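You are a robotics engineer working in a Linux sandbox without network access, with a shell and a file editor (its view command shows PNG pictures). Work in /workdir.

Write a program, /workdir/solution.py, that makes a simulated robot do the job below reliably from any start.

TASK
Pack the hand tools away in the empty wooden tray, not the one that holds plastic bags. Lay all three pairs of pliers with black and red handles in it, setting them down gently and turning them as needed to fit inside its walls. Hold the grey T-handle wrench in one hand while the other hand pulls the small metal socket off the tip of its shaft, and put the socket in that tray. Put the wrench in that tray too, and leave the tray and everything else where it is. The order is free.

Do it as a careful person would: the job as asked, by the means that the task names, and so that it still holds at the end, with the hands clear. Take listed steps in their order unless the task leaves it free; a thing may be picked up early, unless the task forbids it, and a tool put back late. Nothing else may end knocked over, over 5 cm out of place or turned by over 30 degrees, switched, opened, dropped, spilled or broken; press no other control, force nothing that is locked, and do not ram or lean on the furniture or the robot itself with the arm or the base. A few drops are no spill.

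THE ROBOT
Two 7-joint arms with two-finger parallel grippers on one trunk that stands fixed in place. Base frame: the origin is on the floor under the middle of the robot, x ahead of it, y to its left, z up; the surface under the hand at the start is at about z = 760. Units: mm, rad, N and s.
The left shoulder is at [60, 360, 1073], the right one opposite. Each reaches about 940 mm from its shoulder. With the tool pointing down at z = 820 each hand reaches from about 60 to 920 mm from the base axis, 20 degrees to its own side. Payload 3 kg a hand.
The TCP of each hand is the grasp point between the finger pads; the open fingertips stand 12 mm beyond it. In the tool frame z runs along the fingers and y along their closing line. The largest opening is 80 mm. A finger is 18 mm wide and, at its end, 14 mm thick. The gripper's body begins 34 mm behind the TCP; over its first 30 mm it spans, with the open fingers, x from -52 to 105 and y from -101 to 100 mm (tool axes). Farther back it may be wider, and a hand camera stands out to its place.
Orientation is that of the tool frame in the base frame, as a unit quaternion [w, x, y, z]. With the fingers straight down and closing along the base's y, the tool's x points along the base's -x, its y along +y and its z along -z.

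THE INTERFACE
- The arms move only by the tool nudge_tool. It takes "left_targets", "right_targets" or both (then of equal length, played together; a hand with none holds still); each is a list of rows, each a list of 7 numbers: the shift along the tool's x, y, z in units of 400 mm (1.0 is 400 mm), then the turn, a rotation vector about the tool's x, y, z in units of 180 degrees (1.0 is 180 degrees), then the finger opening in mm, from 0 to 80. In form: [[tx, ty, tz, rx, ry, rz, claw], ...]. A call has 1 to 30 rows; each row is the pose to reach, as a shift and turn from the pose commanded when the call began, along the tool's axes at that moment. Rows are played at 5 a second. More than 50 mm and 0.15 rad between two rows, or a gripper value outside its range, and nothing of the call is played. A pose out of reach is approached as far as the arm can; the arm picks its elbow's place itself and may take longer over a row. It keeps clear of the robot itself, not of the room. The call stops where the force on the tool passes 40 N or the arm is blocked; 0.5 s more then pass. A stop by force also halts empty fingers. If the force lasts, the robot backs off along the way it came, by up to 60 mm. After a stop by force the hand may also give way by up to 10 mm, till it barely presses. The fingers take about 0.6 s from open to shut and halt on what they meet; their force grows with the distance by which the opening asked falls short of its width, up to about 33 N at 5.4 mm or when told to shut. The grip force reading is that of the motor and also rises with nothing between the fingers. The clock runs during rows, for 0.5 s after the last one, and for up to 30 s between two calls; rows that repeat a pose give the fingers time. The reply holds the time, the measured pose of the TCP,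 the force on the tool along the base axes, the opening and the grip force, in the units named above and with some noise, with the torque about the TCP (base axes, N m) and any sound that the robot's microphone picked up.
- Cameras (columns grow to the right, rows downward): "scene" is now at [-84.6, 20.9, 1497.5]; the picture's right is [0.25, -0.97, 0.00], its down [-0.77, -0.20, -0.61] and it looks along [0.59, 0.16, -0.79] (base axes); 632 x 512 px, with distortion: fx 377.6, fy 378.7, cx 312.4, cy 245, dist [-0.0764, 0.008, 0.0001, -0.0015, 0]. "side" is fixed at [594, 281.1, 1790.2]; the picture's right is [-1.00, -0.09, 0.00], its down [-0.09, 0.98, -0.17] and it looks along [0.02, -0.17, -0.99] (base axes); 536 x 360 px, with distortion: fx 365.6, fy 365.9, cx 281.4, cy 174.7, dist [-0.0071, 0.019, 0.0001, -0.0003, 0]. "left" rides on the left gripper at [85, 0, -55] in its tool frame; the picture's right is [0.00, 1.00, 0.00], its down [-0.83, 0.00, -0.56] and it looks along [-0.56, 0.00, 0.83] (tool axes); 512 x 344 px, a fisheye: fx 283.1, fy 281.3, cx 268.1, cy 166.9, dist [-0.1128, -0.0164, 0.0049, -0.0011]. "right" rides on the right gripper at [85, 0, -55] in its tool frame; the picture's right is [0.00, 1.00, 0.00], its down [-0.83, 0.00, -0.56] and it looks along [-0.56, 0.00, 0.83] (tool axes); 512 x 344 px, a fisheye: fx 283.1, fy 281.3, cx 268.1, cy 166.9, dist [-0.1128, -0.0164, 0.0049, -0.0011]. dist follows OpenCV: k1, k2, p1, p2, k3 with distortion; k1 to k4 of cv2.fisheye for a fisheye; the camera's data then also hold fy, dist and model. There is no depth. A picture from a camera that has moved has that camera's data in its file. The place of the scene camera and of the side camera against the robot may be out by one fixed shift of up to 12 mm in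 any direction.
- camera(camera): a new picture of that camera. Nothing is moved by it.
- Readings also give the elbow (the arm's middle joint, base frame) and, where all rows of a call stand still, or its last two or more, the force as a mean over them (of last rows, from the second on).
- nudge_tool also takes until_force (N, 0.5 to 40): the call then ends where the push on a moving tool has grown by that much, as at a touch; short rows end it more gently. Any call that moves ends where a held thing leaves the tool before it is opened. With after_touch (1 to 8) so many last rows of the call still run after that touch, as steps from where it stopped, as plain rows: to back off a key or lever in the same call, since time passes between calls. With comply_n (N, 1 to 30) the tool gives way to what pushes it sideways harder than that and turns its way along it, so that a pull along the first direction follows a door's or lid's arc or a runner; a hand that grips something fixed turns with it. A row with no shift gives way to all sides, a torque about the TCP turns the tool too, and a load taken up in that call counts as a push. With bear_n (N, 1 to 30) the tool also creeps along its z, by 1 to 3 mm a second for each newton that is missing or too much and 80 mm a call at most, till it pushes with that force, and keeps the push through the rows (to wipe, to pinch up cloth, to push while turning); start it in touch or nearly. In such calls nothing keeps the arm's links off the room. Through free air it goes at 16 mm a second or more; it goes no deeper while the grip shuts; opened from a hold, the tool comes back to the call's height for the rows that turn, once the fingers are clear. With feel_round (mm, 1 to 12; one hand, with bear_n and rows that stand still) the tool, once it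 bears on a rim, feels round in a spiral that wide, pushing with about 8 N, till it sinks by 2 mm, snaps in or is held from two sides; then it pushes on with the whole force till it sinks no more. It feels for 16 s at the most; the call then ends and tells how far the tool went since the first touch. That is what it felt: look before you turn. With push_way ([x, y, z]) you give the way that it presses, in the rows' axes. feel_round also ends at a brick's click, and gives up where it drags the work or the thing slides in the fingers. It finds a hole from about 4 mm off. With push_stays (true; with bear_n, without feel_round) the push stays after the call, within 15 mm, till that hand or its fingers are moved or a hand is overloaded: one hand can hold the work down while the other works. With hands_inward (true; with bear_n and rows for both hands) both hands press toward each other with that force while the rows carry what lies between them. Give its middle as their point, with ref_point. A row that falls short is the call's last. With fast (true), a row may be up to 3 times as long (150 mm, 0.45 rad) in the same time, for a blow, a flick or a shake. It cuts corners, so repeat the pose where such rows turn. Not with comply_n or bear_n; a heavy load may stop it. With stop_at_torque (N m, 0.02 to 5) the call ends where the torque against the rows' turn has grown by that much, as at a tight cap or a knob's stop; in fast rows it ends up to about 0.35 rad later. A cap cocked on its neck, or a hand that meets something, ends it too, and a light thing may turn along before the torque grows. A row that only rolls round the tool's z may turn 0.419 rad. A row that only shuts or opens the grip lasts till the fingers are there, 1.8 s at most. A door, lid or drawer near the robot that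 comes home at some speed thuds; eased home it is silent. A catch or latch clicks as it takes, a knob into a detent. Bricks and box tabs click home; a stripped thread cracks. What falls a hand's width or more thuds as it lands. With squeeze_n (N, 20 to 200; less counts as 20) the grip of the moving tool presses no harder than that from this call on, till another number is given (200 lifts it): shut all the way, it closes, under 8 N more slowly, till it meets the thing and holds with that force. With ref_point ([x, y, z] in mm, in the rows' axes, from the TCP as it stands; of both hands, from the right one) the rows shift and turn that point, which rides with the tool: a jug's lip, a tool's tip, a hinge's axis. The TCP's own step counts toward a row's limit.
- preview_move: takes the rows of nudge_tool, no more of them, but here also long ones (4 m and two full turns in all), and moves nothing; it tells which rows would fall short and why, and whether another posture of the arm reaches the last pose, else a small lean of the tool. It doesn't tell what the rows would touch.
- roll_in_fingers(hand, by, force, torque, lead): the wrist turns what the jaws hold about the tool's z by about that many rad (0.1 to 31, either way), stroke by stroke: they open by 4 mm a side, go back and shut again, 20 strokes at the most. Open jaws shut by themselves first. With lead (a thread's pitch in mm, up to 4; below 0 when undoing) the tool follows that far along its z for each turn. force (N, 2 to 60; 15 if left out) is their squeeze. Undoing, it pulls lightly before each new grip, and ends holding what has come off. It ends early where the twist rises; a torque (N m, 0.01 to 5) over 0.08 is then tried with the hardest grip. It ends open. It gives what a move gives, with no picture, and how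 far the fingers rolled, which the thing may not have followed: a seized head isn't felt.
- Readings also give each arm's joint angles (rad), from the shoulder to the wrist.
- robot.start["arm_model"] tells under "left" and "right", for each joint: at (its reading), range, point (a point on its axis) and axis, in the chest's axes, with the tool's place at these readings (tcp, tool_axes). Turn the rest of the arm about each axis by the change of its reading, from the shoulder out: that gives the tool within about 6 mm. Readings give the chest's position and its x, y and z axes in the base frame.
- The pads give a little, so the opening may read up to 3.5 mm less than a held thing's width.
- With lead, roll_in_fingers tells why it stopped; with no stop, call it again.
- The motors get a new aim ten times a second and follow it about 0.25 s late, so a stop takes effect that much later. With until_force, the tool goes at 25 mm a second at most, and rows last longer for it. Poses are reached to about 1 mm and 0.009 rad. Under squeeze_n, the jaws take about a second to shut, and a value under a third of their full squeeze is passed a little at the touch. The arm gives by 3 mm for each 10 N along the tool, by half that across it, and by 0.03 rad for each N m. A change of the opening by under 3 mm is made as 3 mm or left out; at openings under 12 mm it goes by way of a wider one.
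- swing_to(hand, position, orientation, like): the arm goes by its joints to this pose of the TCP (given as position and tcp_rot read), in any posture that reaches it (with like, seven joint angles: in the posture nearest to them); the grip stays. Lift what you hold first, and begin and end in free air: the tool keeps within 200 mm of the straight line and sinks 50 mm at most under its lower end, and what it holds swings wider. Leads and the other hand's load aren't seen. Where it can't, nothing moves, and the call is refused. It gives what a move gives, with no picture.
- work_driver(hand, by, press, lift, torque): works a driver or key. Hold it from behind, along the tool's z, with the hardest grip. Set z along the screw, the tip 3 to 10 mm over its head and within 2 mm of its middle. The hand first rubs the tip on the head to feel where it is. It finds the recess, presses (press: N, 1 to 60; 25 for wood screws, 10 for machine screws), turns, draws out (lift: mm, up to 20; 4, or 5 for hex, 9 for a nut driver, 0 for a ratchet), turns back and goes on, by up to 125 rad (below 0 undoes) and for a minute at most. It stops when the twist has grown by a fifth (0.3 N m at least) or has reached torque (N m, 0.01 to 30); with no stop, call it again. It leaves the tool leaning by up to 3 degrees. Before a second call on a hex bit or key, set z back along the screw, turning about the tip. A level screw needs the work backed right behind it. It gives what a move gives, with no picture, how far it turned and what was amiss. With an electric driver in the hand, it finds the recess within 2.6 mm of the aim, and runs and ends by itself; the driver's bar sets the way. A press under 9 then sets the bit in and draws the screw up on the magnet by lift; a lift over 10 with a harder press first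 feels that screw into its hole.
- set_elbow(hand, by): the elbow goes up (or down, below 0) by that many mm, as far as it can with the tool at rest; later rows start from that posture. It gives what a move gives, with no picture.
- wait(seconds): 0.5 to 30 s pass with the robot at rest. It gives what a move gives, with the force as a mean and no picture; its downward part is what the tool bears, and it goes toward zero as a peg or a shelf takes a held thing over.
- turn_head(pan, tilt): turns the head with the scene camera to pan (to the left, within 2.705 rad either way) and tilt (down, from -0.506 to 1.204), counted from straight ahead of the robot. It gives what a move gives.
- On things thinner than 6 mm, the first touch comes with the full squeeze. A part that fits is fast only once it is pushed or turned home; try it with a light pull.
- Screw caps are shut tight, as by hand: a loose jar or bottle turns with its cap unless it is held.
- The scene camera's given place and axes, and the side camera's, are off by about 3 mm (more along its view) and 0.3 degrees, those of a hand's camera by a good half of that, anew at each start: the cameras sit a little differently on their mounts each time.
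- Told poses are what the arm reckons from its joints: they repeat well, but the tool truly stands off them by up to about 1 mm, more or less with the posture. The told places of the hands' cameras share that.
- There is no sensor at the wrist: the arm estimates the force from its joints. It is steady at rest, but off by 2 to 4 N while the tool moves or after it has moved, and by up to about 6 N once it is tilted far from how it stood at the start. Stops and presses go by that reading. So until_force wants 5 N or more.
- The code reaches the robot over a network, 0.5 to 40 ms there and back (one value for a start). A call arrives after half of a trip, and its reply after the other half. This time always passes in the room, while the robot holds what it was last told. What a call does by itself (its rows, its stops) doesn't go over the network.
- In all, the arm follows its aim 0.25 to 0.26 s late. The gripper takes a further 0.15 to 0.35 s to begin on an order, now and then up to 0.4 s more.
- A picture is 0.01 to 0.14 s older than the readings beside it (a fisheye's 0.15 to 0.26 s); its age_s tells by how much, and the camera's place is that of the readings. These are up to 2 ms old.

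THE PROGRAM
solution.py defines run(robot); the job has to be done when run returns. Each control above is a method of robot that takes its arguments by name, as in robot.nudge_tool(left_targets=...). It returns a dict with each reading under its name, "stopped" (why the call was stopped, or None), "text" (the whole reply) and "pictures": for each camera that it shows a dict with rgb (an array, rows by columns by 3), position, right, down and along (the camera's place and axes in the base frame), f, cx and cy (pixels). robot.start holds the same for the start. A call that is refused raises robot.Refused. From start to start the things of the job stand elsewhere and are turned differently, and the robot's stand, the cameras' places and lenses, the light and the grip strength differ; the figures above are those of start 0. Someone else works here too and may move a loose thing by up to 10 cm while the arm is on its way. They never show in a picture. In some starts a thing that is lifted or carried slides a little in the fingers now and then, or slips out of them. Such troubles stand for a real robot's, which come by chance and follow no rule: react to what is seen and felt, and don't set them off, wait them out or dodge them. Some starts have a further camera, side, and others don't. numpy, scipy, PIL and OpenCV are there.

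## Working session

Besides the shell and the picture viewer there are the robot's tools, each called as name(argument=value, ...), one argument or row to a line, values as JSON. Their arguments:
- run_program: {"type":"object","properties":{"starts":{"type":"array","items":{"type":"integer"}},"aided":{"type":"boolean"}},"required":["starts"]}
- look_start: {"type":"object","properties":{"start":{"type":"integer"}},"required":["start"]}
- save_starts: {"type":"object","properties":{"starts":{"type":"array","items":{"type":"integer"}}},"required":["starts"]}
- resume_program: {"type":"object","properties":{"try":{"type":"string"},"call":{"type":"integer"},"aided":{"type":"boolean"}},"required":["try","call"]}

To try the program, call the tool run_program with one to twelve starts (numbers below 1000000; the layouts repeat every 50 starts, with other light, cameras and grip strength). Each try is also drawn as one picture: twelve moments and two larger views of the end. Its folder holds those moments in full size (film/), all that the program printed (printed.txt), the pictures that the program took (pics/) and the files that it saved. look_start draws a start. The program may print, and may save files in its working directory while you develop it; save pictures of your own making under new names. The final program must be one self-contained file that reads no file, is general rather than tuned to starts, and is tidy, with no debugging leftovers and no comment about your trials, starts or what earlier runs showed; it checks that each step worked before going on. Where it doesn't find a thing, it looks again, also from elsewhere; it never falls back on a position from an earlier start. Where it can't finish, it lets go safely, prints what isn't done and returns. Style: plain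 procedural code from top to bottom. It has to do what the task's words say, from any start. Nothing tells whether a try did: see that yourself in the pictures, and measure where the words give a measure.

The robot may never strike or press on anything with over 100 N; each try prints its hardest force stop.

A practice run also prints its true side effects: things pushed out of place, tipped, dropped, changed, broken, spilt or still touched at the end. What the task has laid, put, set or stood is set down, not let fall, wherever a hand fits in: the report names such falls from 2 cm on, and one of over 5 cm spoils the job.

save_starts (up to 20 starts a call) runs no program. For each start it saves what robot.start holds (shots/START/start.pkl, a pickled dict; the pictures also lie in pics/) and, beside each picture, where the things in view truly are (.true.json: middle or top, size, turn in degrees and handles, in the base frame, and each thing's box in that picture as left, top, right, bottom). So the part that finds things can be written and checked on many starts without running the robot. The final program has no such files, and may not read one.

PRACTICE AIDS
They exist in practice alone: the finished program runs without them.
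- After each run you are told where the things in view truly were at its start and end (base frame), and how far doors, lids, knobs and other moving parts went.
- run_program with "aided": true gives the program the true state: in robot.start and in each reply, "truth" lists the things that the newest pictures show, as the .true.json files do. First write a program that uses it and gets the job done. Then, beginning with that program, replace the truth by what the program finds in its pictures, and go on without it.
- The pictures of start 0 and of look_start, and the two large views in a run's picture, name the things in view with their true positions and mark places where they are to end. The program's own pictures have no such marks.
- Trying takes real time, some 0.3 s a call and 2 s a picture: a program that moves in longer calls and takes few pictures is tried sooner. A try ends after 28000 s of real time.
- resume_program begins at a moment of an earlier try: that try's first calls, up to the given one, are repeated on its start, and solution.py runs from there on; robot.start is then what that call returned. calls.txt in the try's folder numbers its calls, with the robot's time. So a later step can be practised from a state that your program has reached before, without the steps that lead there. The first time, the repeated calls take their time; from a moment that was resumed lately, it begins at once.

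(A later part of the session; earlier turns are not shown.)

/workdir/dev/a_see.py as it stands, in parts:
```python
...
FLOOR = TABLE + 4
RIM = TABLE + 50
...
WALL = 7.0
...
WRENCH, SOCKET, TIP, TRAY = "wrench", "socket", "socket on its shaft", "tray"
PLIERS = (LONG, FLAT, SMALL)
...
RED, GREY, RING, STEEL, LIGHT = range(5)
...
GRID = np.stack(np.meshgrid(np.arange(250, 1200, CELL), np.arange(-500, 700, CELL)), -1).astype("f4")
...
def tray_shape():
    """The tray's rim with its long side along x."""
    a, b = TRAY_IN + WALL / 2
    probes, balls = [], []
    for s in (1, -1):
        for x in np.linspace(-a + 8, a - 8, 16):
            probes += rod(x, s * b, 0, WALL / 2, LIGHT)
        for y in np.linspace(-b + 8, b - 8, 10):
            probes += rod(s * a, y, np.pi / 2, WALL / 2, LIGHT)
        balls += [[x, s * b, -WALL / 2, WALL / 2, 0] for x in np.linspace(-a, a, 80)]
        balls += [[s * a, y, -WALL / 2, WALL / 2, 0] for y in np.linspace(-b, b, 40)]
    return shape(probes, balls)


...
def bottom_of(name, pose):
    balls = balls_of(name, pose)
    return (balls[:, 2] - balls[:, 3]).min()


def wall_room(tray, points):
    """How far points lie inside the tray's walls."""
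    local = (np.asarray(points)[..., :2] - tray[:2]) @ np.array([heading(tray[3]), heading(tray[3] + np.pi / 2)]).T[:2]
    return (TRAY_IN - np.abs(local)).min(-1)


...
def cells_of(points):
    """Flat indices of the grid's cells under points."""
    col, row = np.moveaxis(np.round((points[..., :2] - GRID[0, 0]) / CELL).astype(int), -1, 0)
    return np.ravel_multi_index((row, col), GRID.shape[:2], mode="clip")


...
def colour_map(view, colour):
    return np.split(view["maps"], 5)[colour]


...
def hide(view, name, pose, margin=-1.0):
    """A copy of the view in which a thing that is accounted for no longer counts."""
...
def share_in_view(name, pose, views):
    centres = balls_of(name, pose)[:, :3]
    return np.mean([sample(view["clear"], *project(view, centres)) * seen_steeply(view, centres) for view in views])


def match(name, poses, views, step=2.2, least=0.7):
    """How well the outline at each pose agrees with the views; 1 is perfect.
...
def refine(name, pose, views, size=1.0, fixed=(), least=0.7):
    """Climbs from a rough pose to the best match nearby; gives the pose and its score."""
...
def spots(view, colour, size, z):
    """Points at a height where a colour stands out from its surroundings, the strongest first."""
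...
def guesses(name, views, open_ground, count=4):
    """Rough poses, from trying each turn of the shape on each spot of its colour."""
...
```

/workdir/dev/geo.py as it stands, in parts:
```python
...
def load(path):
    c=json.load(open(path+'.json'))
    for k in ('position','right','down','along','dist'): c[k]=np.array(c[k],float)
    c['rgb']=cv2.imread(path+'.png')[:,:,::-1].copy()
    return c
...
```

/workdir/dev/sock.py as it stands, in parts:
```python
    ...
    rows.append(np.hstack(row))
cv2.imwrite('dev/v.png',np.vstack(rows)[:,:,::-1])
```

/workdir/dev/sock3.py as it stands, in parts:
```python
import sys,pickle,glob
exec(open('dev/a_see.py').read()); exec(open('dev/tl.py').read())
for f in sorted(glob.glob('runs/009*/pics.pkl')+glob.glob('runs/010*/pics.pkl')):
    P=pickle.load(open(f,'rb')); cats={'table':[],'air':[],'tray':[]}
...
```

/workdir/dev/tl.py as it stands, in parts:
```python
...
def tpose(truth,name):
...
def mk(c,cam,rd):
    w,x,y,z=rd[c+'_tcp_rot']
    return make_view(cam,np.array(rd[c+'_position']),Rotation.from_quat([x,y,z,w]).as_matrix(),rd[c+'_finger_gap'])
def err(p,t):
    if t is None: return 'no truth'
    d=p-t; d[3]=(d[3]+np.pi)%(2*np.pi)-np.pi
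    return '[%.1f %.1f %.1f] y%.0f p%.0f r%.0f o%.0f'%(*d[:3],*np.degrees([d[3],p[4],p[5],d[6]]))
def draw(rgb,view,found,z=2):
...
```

```bash
cd /workdir && cat > dev/sock4.py <<'EOF'
import sys,pickle,glob,os
src=open('dev/a_see.py').read()
exec(src); exec(open('dev/tl.py').read())
if not os.path.exists('dev/sockset.pkl'):
    S=[]
    for f in sorted(glob.glob('runs/009*/pics.pkl')+glob.glob('runs/01*/pics.pkl')):
        P=pickle.load(open(f,'rb')); L=[]
        for i in range(len(P)-1):
            a,b=P[i],P[i+1]
            if a[0]!=b[0] or a[6] or b[6] or abs(a[3][a[0]+'_position'][2]-b[3][a[0]+'_position'][2])>2 or b[3]['time_s']-a[3]['time_s']>2.5: continue
            tr=a[2]+b[2]; p=tpose(tr,SOCKET); t=tpose(tr,TRAY)
            if p is None or t is None or wall_room(t,p)<0: continue
            V=[mk(x[0],x[1],x[3]) for x in (a,b)]
            if share_in_view(SOCKET,p,V)<1: continue
            L.append((f[5:16],i,[(x[0],x[1],x[3]) for x in (a,b)],p,t,{n:tpose(tr,n) for n in PLIERS+(WRENCH,)}))
        S+=[L[k] for k in np.unique(np.linspace(0,len(L)-1,7).astype(int))] if L else []
    pickle.dump(S,open('dev/sockset.pkl','wb'))
S=pickle.load(open('dev/sockset.pkl','rb'))
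margin=float(sys.argv[1])
for expr in sys.argv[2:]:
    import re
    exec(re.sub(r'    steel = .*','    A,B=smooth[...,0],smooth[...,1]; steel = '+expr,src))
    out=[]
    for run,i,pics,p,t,others in S:
        V=[mk(*x) for x in pics]
        for n,q in others.items():
            if q is not None: V=[hide(v,n,q,margin) for v in V]
        ground=wall_room(t,GRID)>3
        fits=[refine(SOCKET,q,V) for q in guesses(SOCKET,V,ground,6)]
        fits=[(q,s) for q,s in fits if ground.take(cells_of(q)) and abs(bottom_of(SOCKET,q)-FLOOR-5)<16]
        q,s=refine(SOCKET,p,V,.7)
        near=lambda q: np.linalg.norm(q[:2]-p[:2])<9
        out.append((s if near(q) else 0,max([s for q,s in fits if near(q)]+[0]),max([s for q,s in fits if not near(q)]+[0]),np.linalg.norm(q[:2]-p[:2])))
    o=np.array(out); print(expr); print(' true ',' '.join('%2d'%(x*100) for x in o[:,0])); print(' found',' '.join('%2d'%(x*100) for x in o[:,1])); print(' false',' '.join('%2d'%(x*100) for x in o[:,2])); print(' ok',(o[:,1]>o[:,2]).sum(),len(o),'med',np.median(o,0).round(2))
print([(r[4:].replace('start',''),i) for r,i,*_ in S])
EOF
python dev/sock4.py 1.5 '-np.clip(A+B,-.2,.1)/.15-light/.9' '(B-A)/.05' '(B-A)/.06-light/.9-np.clip(A+B,-.2,.1)/.3' '(B-A)/.06-light/1.5'
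```

```text
-np.clip(A+B,-.2,.1)/.15-light/.9
 true  70 47  0 35 25  0 20 45 35 34 31 39 24 24 33 33 30 22 41  0  0 31 33 32 45 56 42  0 37 54 59 40 37 30 24 27 24 55 35 27  0  0 29 36
 found 69 52  0  0  0  0  0 49 38 32 31 39 25  0 33 33  0  0  0  0  0 28 31 27 31 56 43 40 43 54 59 46 38 34 24 23 24 36  0 27  0  0  0 36
 false 41  0 41 40 25 23 25 28 30 42 23 53 31 36 31 42 19 21 40 45 30 27 41 34 29 39 40 40 41 45 32 26 28  0 25 30 26 32 28 27 65 60 65 32
 ok 18 44 med [0.33 0.3  0.32 5.34]
(B-A)/.05
 true  72 50 43 39 39  0 26 77 75 46 64 74 71 64 63 66 74 59 77 73  0 69 69 68 64 62 55 70 65 79 68 67 73 70 67 68 66 79 66 68  9  0 15 63
 found 73 50 44  0  0  0  0 78 68 46 71 75 69 64 59 66 74  0 58 57 68 63 76 68 54 72 51 72 70 57 64 72 76 70  0  0 65 79 66 68  0  0  0 63
 false 44 41 41 48 42 33 47 56 56 48 71 57 52 56 62  0 59 56 69 70 79 74 62 57 66 61 72 58 46 58 54 59 70 64 63 70 49 51 48 61  7 51  6 35
 ok 24 44 med [0.67 0.64 0.56 3.73]
(B-A)/.06-light/.9-np.clip(A+B,-.2,.1)/.3
 true  85 81  0 42 45  1 37 87 73 62 69 72 83 74 75 80 77 76 78 70 63 72 58 68 71 78 67 49 62 63 75 70 78 72 68 57 57 85 84 70  7  0 23 79
 found 88 81 74  0  0  0  0 87 73 59 76 76 82 74 75 80 75 76 79  0 69 76 62 69 70 78 67 61 66 64 74 78 78  0  0 65 57 85 85 65  0 55 54 79
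 false 61  0 81 41 38 41 46 61  0 46 71  0 56 77 68  0 72  0 60 65 44 69 64 67 68  0 64 72 53 72 73 62 57 64 61 63 67 63 51 60 77 70 80 51
 ok 28 44 med [0.71 0.72 0.62 3.93]
(B-A)/.06-light/1.5
 true  75 72  0 45 41  0  0 81 77 51 61 72 78 73 73 79 76 72 78 66 62 70 64 64 69 65 61 45 49 62 68 62 76 69 66 56 56 82 79 67 12 17 18 70
 found 78 71  0 44 37  0  0 82 77 51 68 74 77 74  0 79 76  0 81 65 70 59 72 66 69 72  0  0 51  0 61 70 66 70  0 51 54 82 79 76  0 50 61 68
 false 47  0 66 47 43 42 54  0 48 34 64  0 55 58 74  0 63 63 52 70 59 65 60 63 70  0 65 54 63 61 70 57 55 59 51 63 56  0 48 61 11 59 70 41
 ok 23 44 med [0.67 0.66 0.57 3.75]
[('0/', 43), ('0/', 45), ('0/', 50), ('0/', 65), ('0/', 69), ('0/', 82), ('0/', 89), ('1/', 38), ('1/', 45), ('1/', 47), ('1/', 49), ('15', 35), ('15', 44), ('15', 75), ('15', 84), ('15', 90), ('15', 108), ('15', 114), ('2/', 47), ('2/', 60), ('2/', 68), ('2/', 80), ('2/', 92), ('2/', 104), ('2/', 159), ('3/', 37), ('3/', 46), ('3/', 53), ('3/', 62), ('3/', 72), ('3/', 82), ('3/', 156), ('36', 50), ('36', 60), ('36', 62), ('36', 64), ('36', 68), ('38', 35), ('38', 42), ('38', 44), ('38', 53), ('38', 57), ('38', 61), ('38', 66)]
```

```bash
cd /workdir && cat > dev/sock5.py <<'EOF'
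import sys,pickle,re
src=open('dev/a_see.py').read()
exec(re.sub(r'    steel = .*','    A,B=smooth[...,0],smooth[...,1]; steel = '+sys.argv[2],src)); exec(open('dev/tl.py').read())
S=pickle.load(open('dev/sockset.pkl','rb')); ims=[]
for k in map(int,sys.argv[3:]):
    run,i,pics,p,t,others=S[k]
    V=[mk(*x) for x in pics]
    for n,q in others.items():
        if q is not None: V=[hide(v,n,q,float(sys.argv[1])) for v in V]
    ground=wall_room(t,GRID)>3
    fits=[refine(SOCKET,q,V) for q in guesses(SOCKET,V,ground,6)]
    fits=sorted([(q,s) for q,s in fits if ground.take(cells_of(q)) and abs(bottom_of(SOCKET,q)-FLOOR-5)<16 and np.linalg.norm(q[:2]-p[:2])>9],key=lambda f:-f[1])
    a=draw(pics[0][1]['rgb'],V[0],{SOCKET:fits[0][0]} if fits else {},1)
    m=colour_map(V[0],STEEL); m=np.clip(128+(m-np.median(m[100:200,200:300]))*70,0,255)
    ims.append(np.hstack([a[:260,40:480],np.dstack([m]*3).astype('u1')[:260,40:480]]))
cv2.imwrite('dev/v.png',np.vstack([np.hstack(ims[i:i+2]) for i in range(0,len(ims),2)])[:,:,::-1])
EOF
python dev/sock5.py 1.5 '(B-A)/.06-light/.9-np.clip(A+B,-.2,.1)/.3' 2 10 13 16 27 30 35 39
```

```text
(no output)
```

View /workdir/dev/v.png

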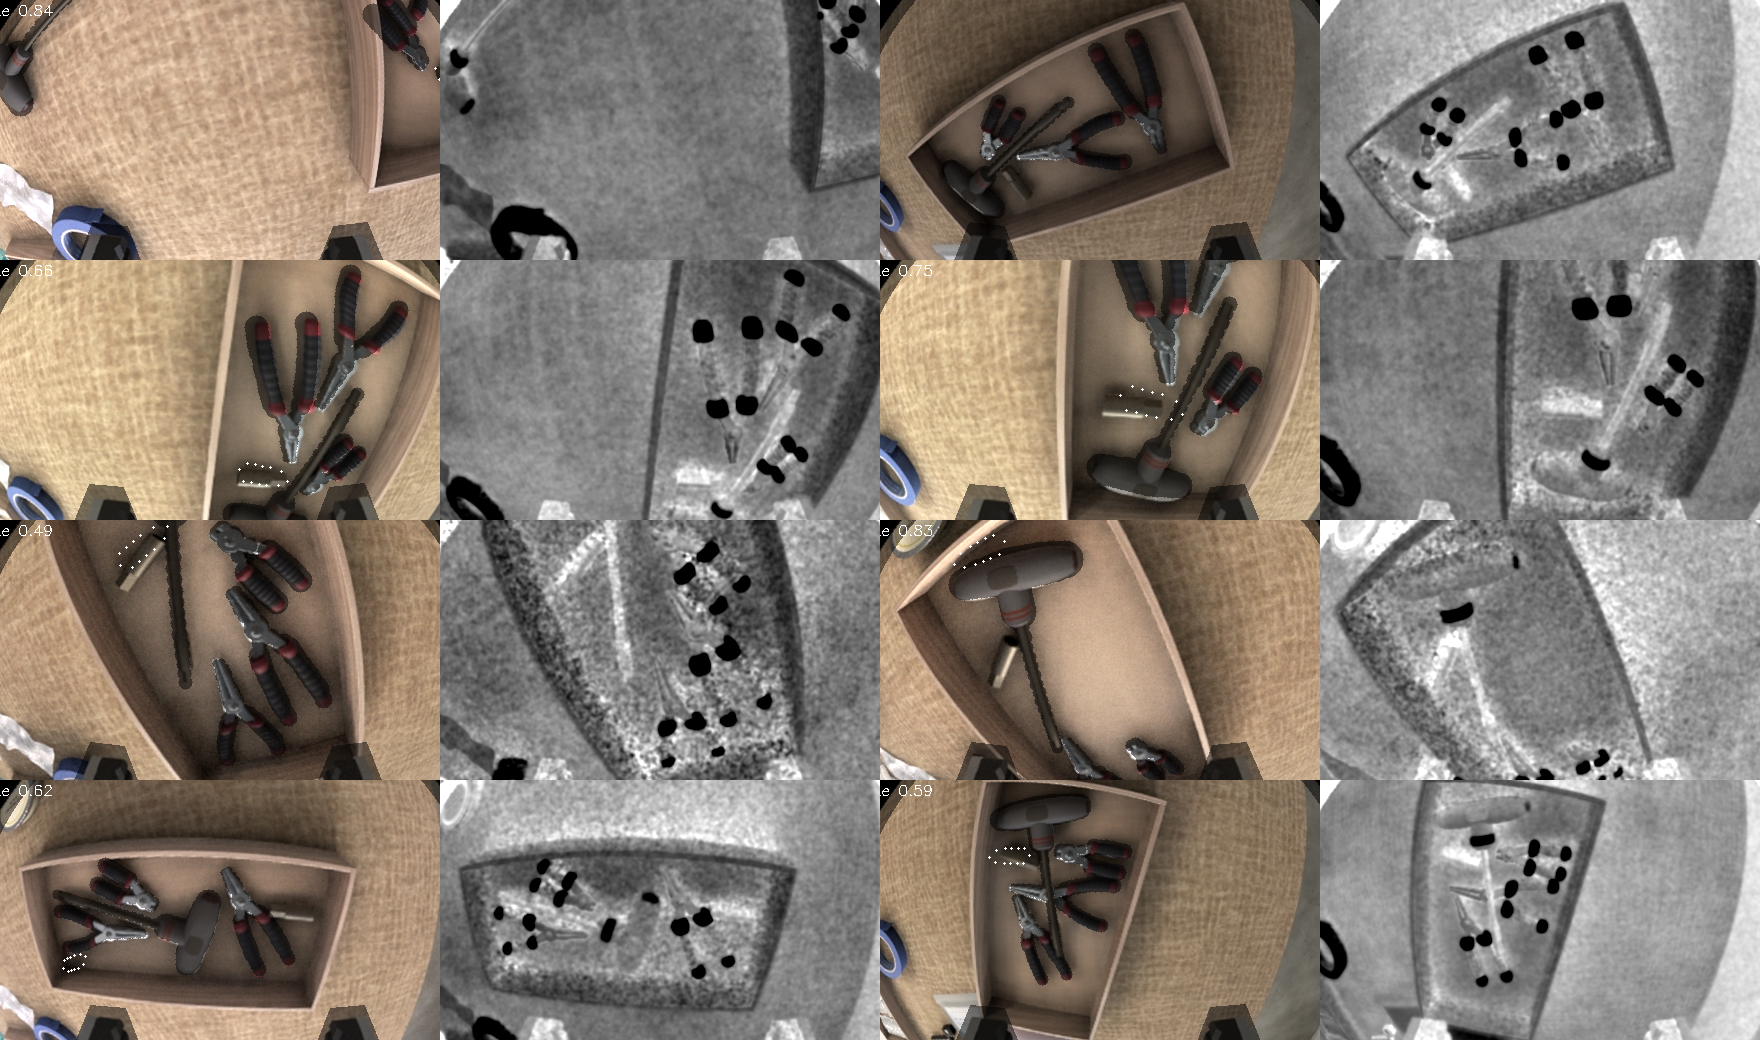

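```bash
cd /workdir && python - <<'EOF'
s=open('dev/a_see.py').read()
s=s.replace('''        balls += [[x, s * b, -WALL / 2, WALL / 2, 0] for x in np.linspace(-a, a, 80)]
        balls += [[s * a, y, -WALL / 2, WALL / 2, 0] for y in np.linspace(-b, b, 40)]
''','''        for z in np.linspace(-WALL / 2, FLOOR - RIM + WALL / 2, 8):
            balls += [[x, s * b, z, WALL / 2, 0] for x in np.linspace(-a, a, 64)]
            balls += [[s * a, y, z, WALL / 2, 0] for y in np.linspace(-b, b, 32)]
''')
open('dev/a_see.py','w').write(s)
s=open('dev/sock4.py').read()
s=s.replace("        ground=wall_room(t,GRID)>3\n","        V=[hide(v,TRAY,t,1) for v in V]\n        ground=wall_room(t,GRID)>3\n")
s=s.replace("refine(SOCKET,q,V) for q in guesses(SOCKET,V,ground,6)]","refine(SOCKET,q,V,1,(2,4,5),LEAST) for q in gs(V,ground)]")
s=s.replace("refine(SOCKET,p,V,.7)","refine(SOCKET,p,V,.7,(2,4,5),LEAST)")
s=s.replace("margin=float(sys.argv[1])","""margin,LEAST=map(float,sys.argv[1].split(','))
def gs(V,ground,count=5):
    pts=np.vstack([spots(v,STEEL,4.0,FLOOR+8.3)[:60] for v in V]); pts=pts[ground.take(cells_of(pts))]
    poses=np.array([[*p,yaw,0,0,0] for p in pts for yaw in np.radians(np.arange(0,360,15))]).reshape(-1,7)
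    if not len(poses): return []
    sc=match(SOCKET,poses,V,3.5,LEAST); out=[]
    for _ in range(count):
        p=poses[sc.argmax()]; out.append(p); sc[(np.linalg.norm(poses[:,:2]-p[:2],axis=1)<12)&(np.cos(poses[:,3]-p[3])>.9)]=-1
    return out
""")
s=s.replace("np.linalg.norm(q[:2]-p[:2])<9","np.linalg.norm(q[:2]-p[:2])<12")
s=s.replace("steel = '+expr","A2,B2=cv2.GaussianBlur(a,(0,0),2),cv2.GaussianBlur(b,(0,0),2); steel = '+expr")
s=s.replace("print([(r[4:]","0 and print([(r[4:]")
open('dev/sock4.py','w').write(s)
EOF
python dev/sock4.py 1.5,.7 '(B2-A2)/.06' '(B2-A2)/.06-light/.9-np.clip(A+B,-.2,.1)/.3' '(B2-A2)/.06-light/1.5' '(B2-A2)/.1-light/1.5-np.clip(A+B,-.2,.1)/.4'
```

```text
(B2-A2)/.06
 true  47 28 30 16 21  0 14 51 47 27 44 53 46 42 42 45 55 39 57 68 43 46 54 46 43 46 35 46 49 57 41 45 46 39 47 47 53 60 47 46  2  3  1 44
 found 47 30 30 16 21  0  0 51 47 28 47 52 46 42 42 45 55 39 56 65 53 51 53 38 42 47 29 54 49 57 40 43 48 39 40 56 53 60 46 46  0  0  0 44
 false 30 30 16 18 19 46 29 37 38 24  0 32  0 36  0 30 34 35 40  0 34 36 42 37 38 36 38 35 33 23  0 29 36 38 25 31  0 35 36  0  0  0  0 31
 ok 36 44 med [0.46 0.46 0.31 3.48]
(B2-A2)/.06-light/.9-np.clip(A+B,-.2,.1)/.3
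 true  79 65 75 38 34  2 27 81 66 44 59 72 75 65 70 74 72 68 74 56 54 68 54 62 65 70 56 47 53 54 66 67 72 62 65 54 53 83 81 67  9 10  7 69
 found 80 67 79  0 35  0 24 80 65 50 62 72 74 66 70 74 72 69 76 73 60 62 57 54 67 75 56 63 53 54 50 68 72 63 65 50 53 84 82 72  0  0  0 69
 false 55  0  0 29 34 24 37 45 52  0  0  0  0 51 52 50 58  0 59 60 61 48 60 52  0 42 42 58 47 53 59 43 46 53 44 37 39 53 38 43 23 23 22 42
 ok 35 44 med [0.66 0.66 0.44 2.91]
(B2-A2)/.06-light/1.5
 true  73 56 64 33 30  1 20 70 54 39 50 68 69 62 68 72 70 63 74 67 56 64 53 59 63 63 39 46 45 49 51 58 69 60 64 54 53 82 76 60  5  6  5 63
 found 69 56 66 26 30  0  0 69 56 43 54 67 69 63 68 72 70 64 74 60 58 64 64 59 64 67 46 45 48 31 52 58 70 60 60 54 53 82 77 66  0  0  0 64
 false 47 42  0 31 30 19 31 33 47 39  0  0  0 49  0 45 52 43 52 52 46 44 55 45  0 36 33 55 37 34 52 36 45 52 44 35 38 52 38 37 16 12 15 33
 ok 34 44 med [0.6  0.6  0.38 3.16]
(B2-A2)/.1-light/1.5-np.clip(A+B,-.2,.1)/.4
 true  52 38 44 21 21  0 11 53 38 29 36 47 44 38 43 46 44 39 50 47 27 42 32 35 47 52 36 36 29 46 44 49 42 40 38 32 31 59 50 38  2  6  4 40
 found 51 40 47  0 21  0 10 52 39 30 38 47 44 39 42 46 44 40 53 49 36 33 34  0 47 52 37 36 36 38 44 26 36 37 39 29 28 59 51 43  0  0  0 42
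 false 31  0  0 21 27 40 23 32 30  0  0  0  0 32  0  0 34  0 36 37 35 28 39 31 23 26 22 40 32 32 42 29 25 32 14 22 33 31 22  0 13 16 13 27
 ok 32 44 med [0.39 0.39 0.27 3.12]
```

```bash
cd /workdir && cat > dev/sock5.py <<'EOF'
import sys
argv=sys.argv; sys.argv=argv[:2]
exec(open('dev/sock4.py').read().split("for expr in sys.argv")[0]); import re
exec(re.sub(r'    steel = .*','    A,B=smooth[...,0],smooth[...,1]; A2,B2=cv2.GaussianBlur(a,(0,0),2),cv2.GaussianBlur(b,(0,0),2); steel = '+argv[2],src))
ims=[]
for k in map(int,argv[3:]):
    run,i,pics,p,t,others=S[k]
    V=[mk(*x) for x in pics]
    for n,q in others.items():
        if q is not None: V=[hide(v,n,q,margin) for v in V]
    V=[hide(v,TRAY,t,1) for v in V]
    ground=wall_room(t,GRID)>3
    fits=[refine(SOCKET,q,V,1,(2,4,5),LEAST) for q in gs(V,ground)]
    fits=sorted([(q,s) for q,s in fits if ground.take(cells_of(q)) and np.linalg.norm(q[:2]-p[:2])>12],key=lambda f:-f[1])
    ims.append(np.hstack([draw(pics[j][1]['rgb'],V[j],{SOCKET:fits[0][0]} if fits else {},1)[:260,40:480] for j in (0,1)]))
cv2.imwrite('dev/v.png',np.vstack([np.hstack(ims[i:i+2]) for i in range(0,len(ims),2)])[:,:,::-1])
EOF
python dev/sock5.py 1.5,.7 '(B2-A2)/.06-light/.9-np.clip(A+B,-.2,.1)/.3' 0 13 16 19 20 27 30 37
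```

```text
(no output)
```

View /workdir/dev/v.png

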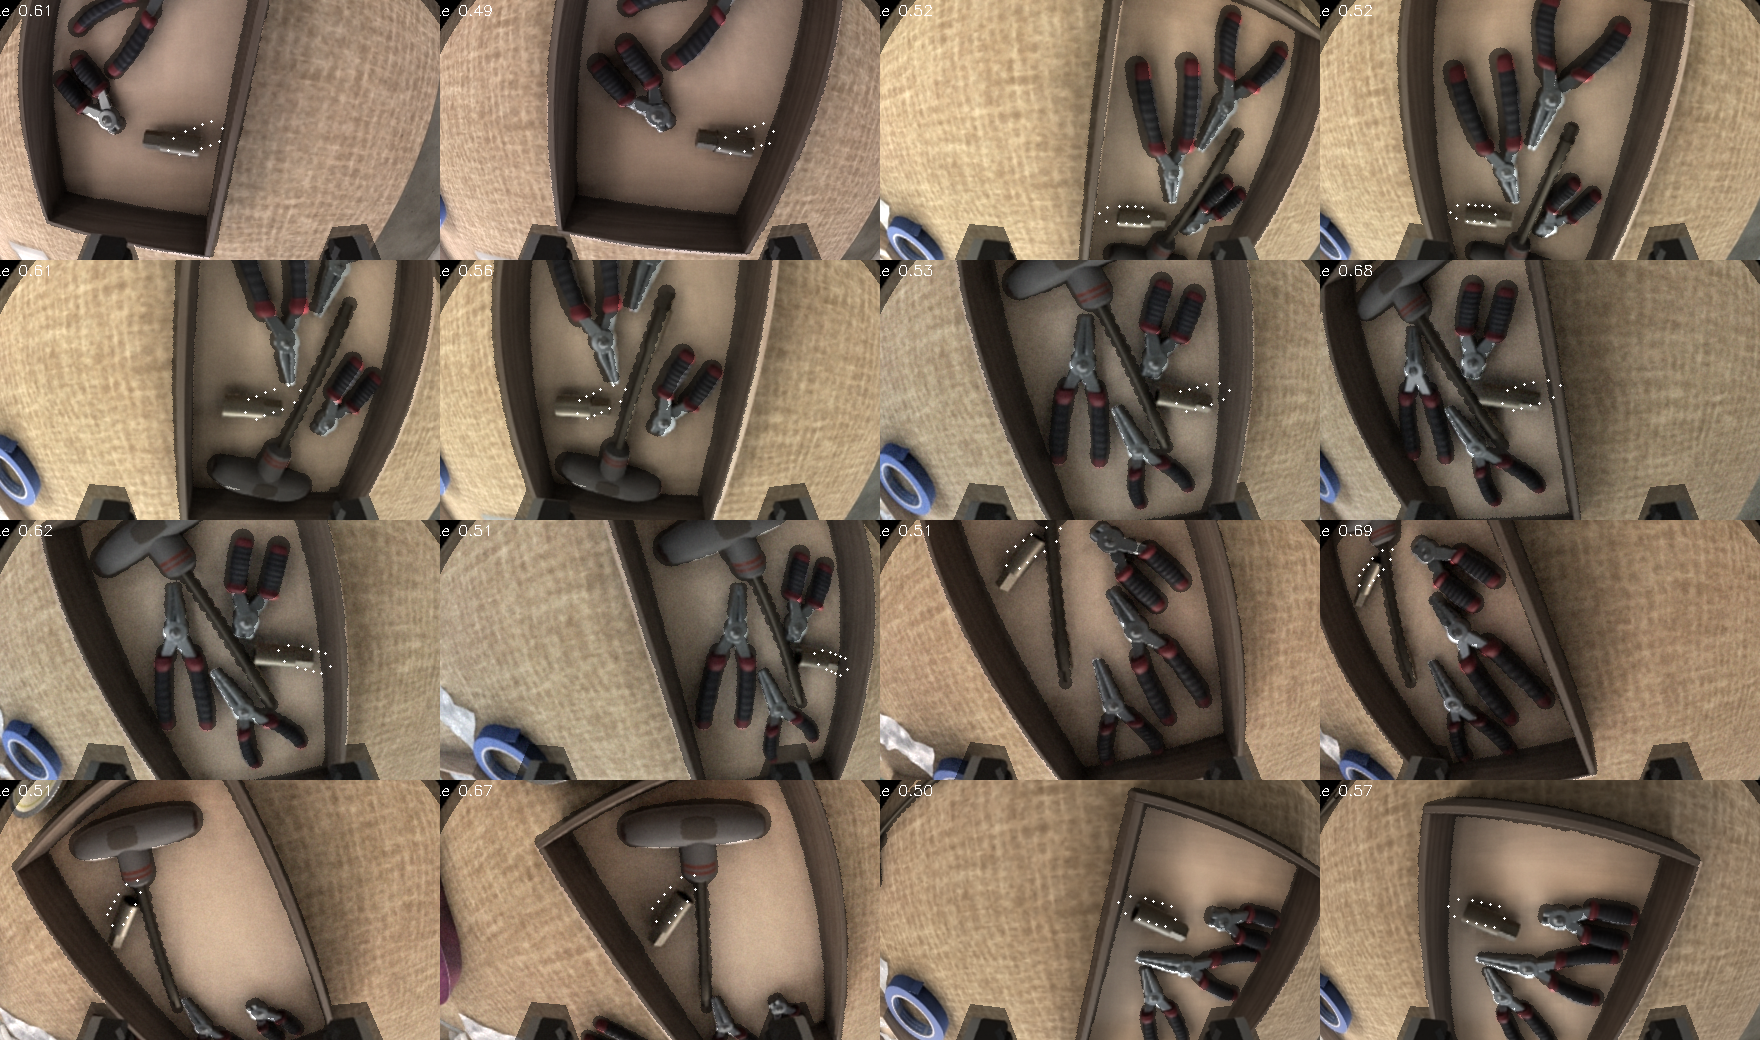

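```bash
cd /workdir && cat > dev/inhand.py <<'EOF'
import sys,pickle,glob
exec(open('dev/a_see.py').read()); exec(open('dev/tl.py').read())
for f in sorted(glob.glob(sys.argv[1]+'/pics.pkl')):
    P=pickle.load(open(f,'rb'))
    for i,(h,cam,tr,rd,known,tray,held) in enumerate(P[:66]):
        if h in held and held[h][0] in sys.argv[2:]:
            n,p=held[h]; v=mk(h,cam,rd)
            q,s=refine(n,p,[v],1.5,fixed=(5,),least=.4)
            q2,s2=refine(n,p,[v],1.5,fixed=(2,5,),least=.4)
            print(f[5:16],i,h,n[:6],'before %.2f'%match(n,p,[v],least=.4)[0],err(p,tpose(tr,n)),'| %.2f'%s,err(q,tpose(tr,n)),'| %.2f'%s2,err(q2,tpose(tr,n)))
EOF
python dev/inhand.py 'runs/010*' wrench socket | cut -c1-190
```

```text
010_start1/ 33 right wrench before 0.68 [3.0 -0.8 0.1] y1 p-2 r-1 o0 | 0.87 [4.5 -2.7 2.2] y1 p2 r-1 o0 | 0.74 [2.4 -2.7 0.1] y1 p4 r-1 o0
010_start1/ 37 left socket before 0.79 [3.8 1.4 3.4] y0 p0 r-1 o0 | 1.00 [7.4 2.7 5.4] y8 p0 r-1 o0 | 0.94 [4.2 -0.3 3.4] y-7 p0 r-1 o0
010_start1/ 43 left wrench before 0.82 [-1.2 -1.6 1.5] y0 p-3 r-0 o0 | 0.94 [8.9 -18.9 -9.5] y-0 p-3 r-0 o0 | 0.86 [-2.0 -0.6 1.5] y-1 p-0 r-0 o0
010_start1/ 44 left wrench before 0.45 [-1.2 -1.4 1.0] y1 p-3 r-1 o0 | 0.68 [3.9 -10.4 -5.3] y-2 p-1 r-1 o0 | 0.56 [-1.2 -0.1 1.0] y-1 p-1 r-1 o0
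010_start15 30 right wrench before 0.63 [1.7 -0.4 0.4] y-0 p-2 r-1 o0 | 0.82 [3.6 1.1 6.2] y1 p5 r-1 o0 | 0.67 [1.8 2.2 0.4] y2 p-2 r-1 o0
010_start15 34 left socket before 0.61 [-0.4 -0.9 1.2] y-0 p-1 r-0 o0 | 1.00 [-2.8 -8.1 9.0] y5 p-0 r-0 o0 | 1.00 [-0.8 5.3 1.2] y2 p0 r-0 o0
010_start15 40 left wrench before 0.82 [0.9 -0.8 1.6] y-2 p-2 r0 o0 | 0.94 [9.4 -16.2 -7.7] y-0 p-2 r0 o0 | 0.82 [0.1 -0.7 1.6] y-1 p-0 r0 o0
010_start15 41 left wrench before 0.38 [0.9 -0.7 2.0] y-1 p-3 r0 o0 | 0.44 [-2.1 2.1 4.2] y0 p-2 r0 o0 | 0.45 [0.6 -0.4 2.0] y-0 p-6 r0 o0
010_start2/ 42 right wrench before 0.70 [1.4 -1.6 0.0] y-1 p-1 r-1 o0 | 0.88 [-0.4 0.5 -1.9] y1 p2 r-1 o0 | 0.73 [0.9 0.1 0.0] y0 p3 r-1 o0
010_start2/ 46 left socket before 0.67 [0.1 0.7 4.6] y0 p-2 r-1 o0 | 1.00 [-0.3 -7.4 9.4] y-4 p0 r-1 o0 | 1.00 [0.4 2.1 4.6] y-6 p-0 r-1 o0
010_start2/ 52 left wrench before 0.78 [0.5 -2.7 1.4] y0 p-3 r0 o0 | 0.97 [4.2 -17.3 -5.7] y1 p-0 r0 o0 | 0.97 [0.9 -4.1 1.4] y1 p0 r0 o0
010_start2/ 53 left wrench before 0.79 [-3.2 -1.3 0.8] y0 p-3 r1 o0 | 0.96 [-5.6 -0.8 0.2] y2 p1 r1 o0 | 0.96 [-4.7 -0.8 0.8] y2 p1 r1 o0
010_start3/ 30 right wrench before 0.64 [-0.2 -1.4 0.2] y-0 p-2 r-1 o0 | 0.84 [-0.2 -0.4 0.5] y0 p1 r-1 o0 | 0.84 [-0.6 -0.5 0.2] y0 p2 r-1 o0
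010_start3/ 36 left socket before 0.46 [0.3 0.2 1.4] y-1 p4 r-1 o0 | 1.00 [-2.6 0.7 2.1] y-10 p0 r-1 o0 | 1.00 [-2.5 -0.1 1.4] y-10 p-0 r-1 o0
010_start3/ 42 left wrench before 0.67 [-0.7 -1.7 2.8] y2 p-4 r0 o0 | 0.84 [13.0 -16.3 -9.1] y-1 p-5 r0 o0 | 0.79 [-1.3 -0.4 2.8] y1 p-3 r0 o0
010_start3/ 43 left wrench before 0.50 [-0.3 1.2 3.4] y2 p-4 r1 o0 | 0.94 [0.9 0.2 1.9] y0 p-1 r1 o0 | 0.88 [3.4 -0.4 3.4] y0 p-0 r1 o0
010_start36 45 right wrench before 0.73 [1.5 -0.5 -0.0] y1 p-2 r-1 o0 | 0.83 [1.8 0.3 0.8] y1 p0 r-1 o0 | 0.84 [0.7 -0.0 -0.0] y1 p1 r-1 o0
010_start36 49 left socket before 0.41 [1.4 1.8 5.4] y-1 p-1 r-1 o0 | 1.00 [2.9 14.5 13.5] y-5 p-0 r-1 o0 | 1.00 [-1.6 1.5 5.4] y1 p-0 r-1 o0
010_start36 58 left wrench before 0.79 [0.1 0.2 3.3] y1 p-4 r0 o0 | 0.89 [-0.4 2.4 5.3] y1 p-10 r0 o0 | 0.87 [-0.9 -0.8 3.3] y1 p-7 r0 o0
010_start36 59 left wrench before 0.73 [0.8 -1.7 2.8] y1 p-4 r0 o0 | 0.80 [-0.0 -4.6 4.5] y-2 p-3 r0 o0 | 0.86 [2.8 1.7 2.8] y-1 p-19 r0 o0
010_start38 30 right wrench before 0.48 [0.4 -1.0 -0.6] y0 p-2 r-2 o0 | 0.85 [1.3 1.8 1.8] y1 p2 r-2 o0 | 0.68 [-1.0 2.5 -0.6] y1 p3 r-2 o0
010_start38 34 left socket before 0.55 [1.5 2.2 2.6] y0 p-3 r-2 o0 | 1.00 [-2.9 -5.9 8.1] y9 p0 r-2 o0 | 1.00 [1.0 3.1 2.6] y-8 p-1 r-2 o0
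010_start38 40 left wrench before 0.73 [-0.5 -2.1 1.2] y-1 p-3 r0 o0 | 0.98 [1.5 -12.7 -5.5] y1 p-0 r0 o0 | 0.97 [-1.4 -0.2 1.2] y0 p1 r0 o0
010_start38 41 left wrench before 0.88 [-2.2 1.8 2.0] y-2 p-3 r0 o0 | 0.95 [-2.8 1.9 1.0] y-1 p-0 r0 o0 | 0.93 [-1.0 1.8 2.0] y-1 p0 r0 o0
```

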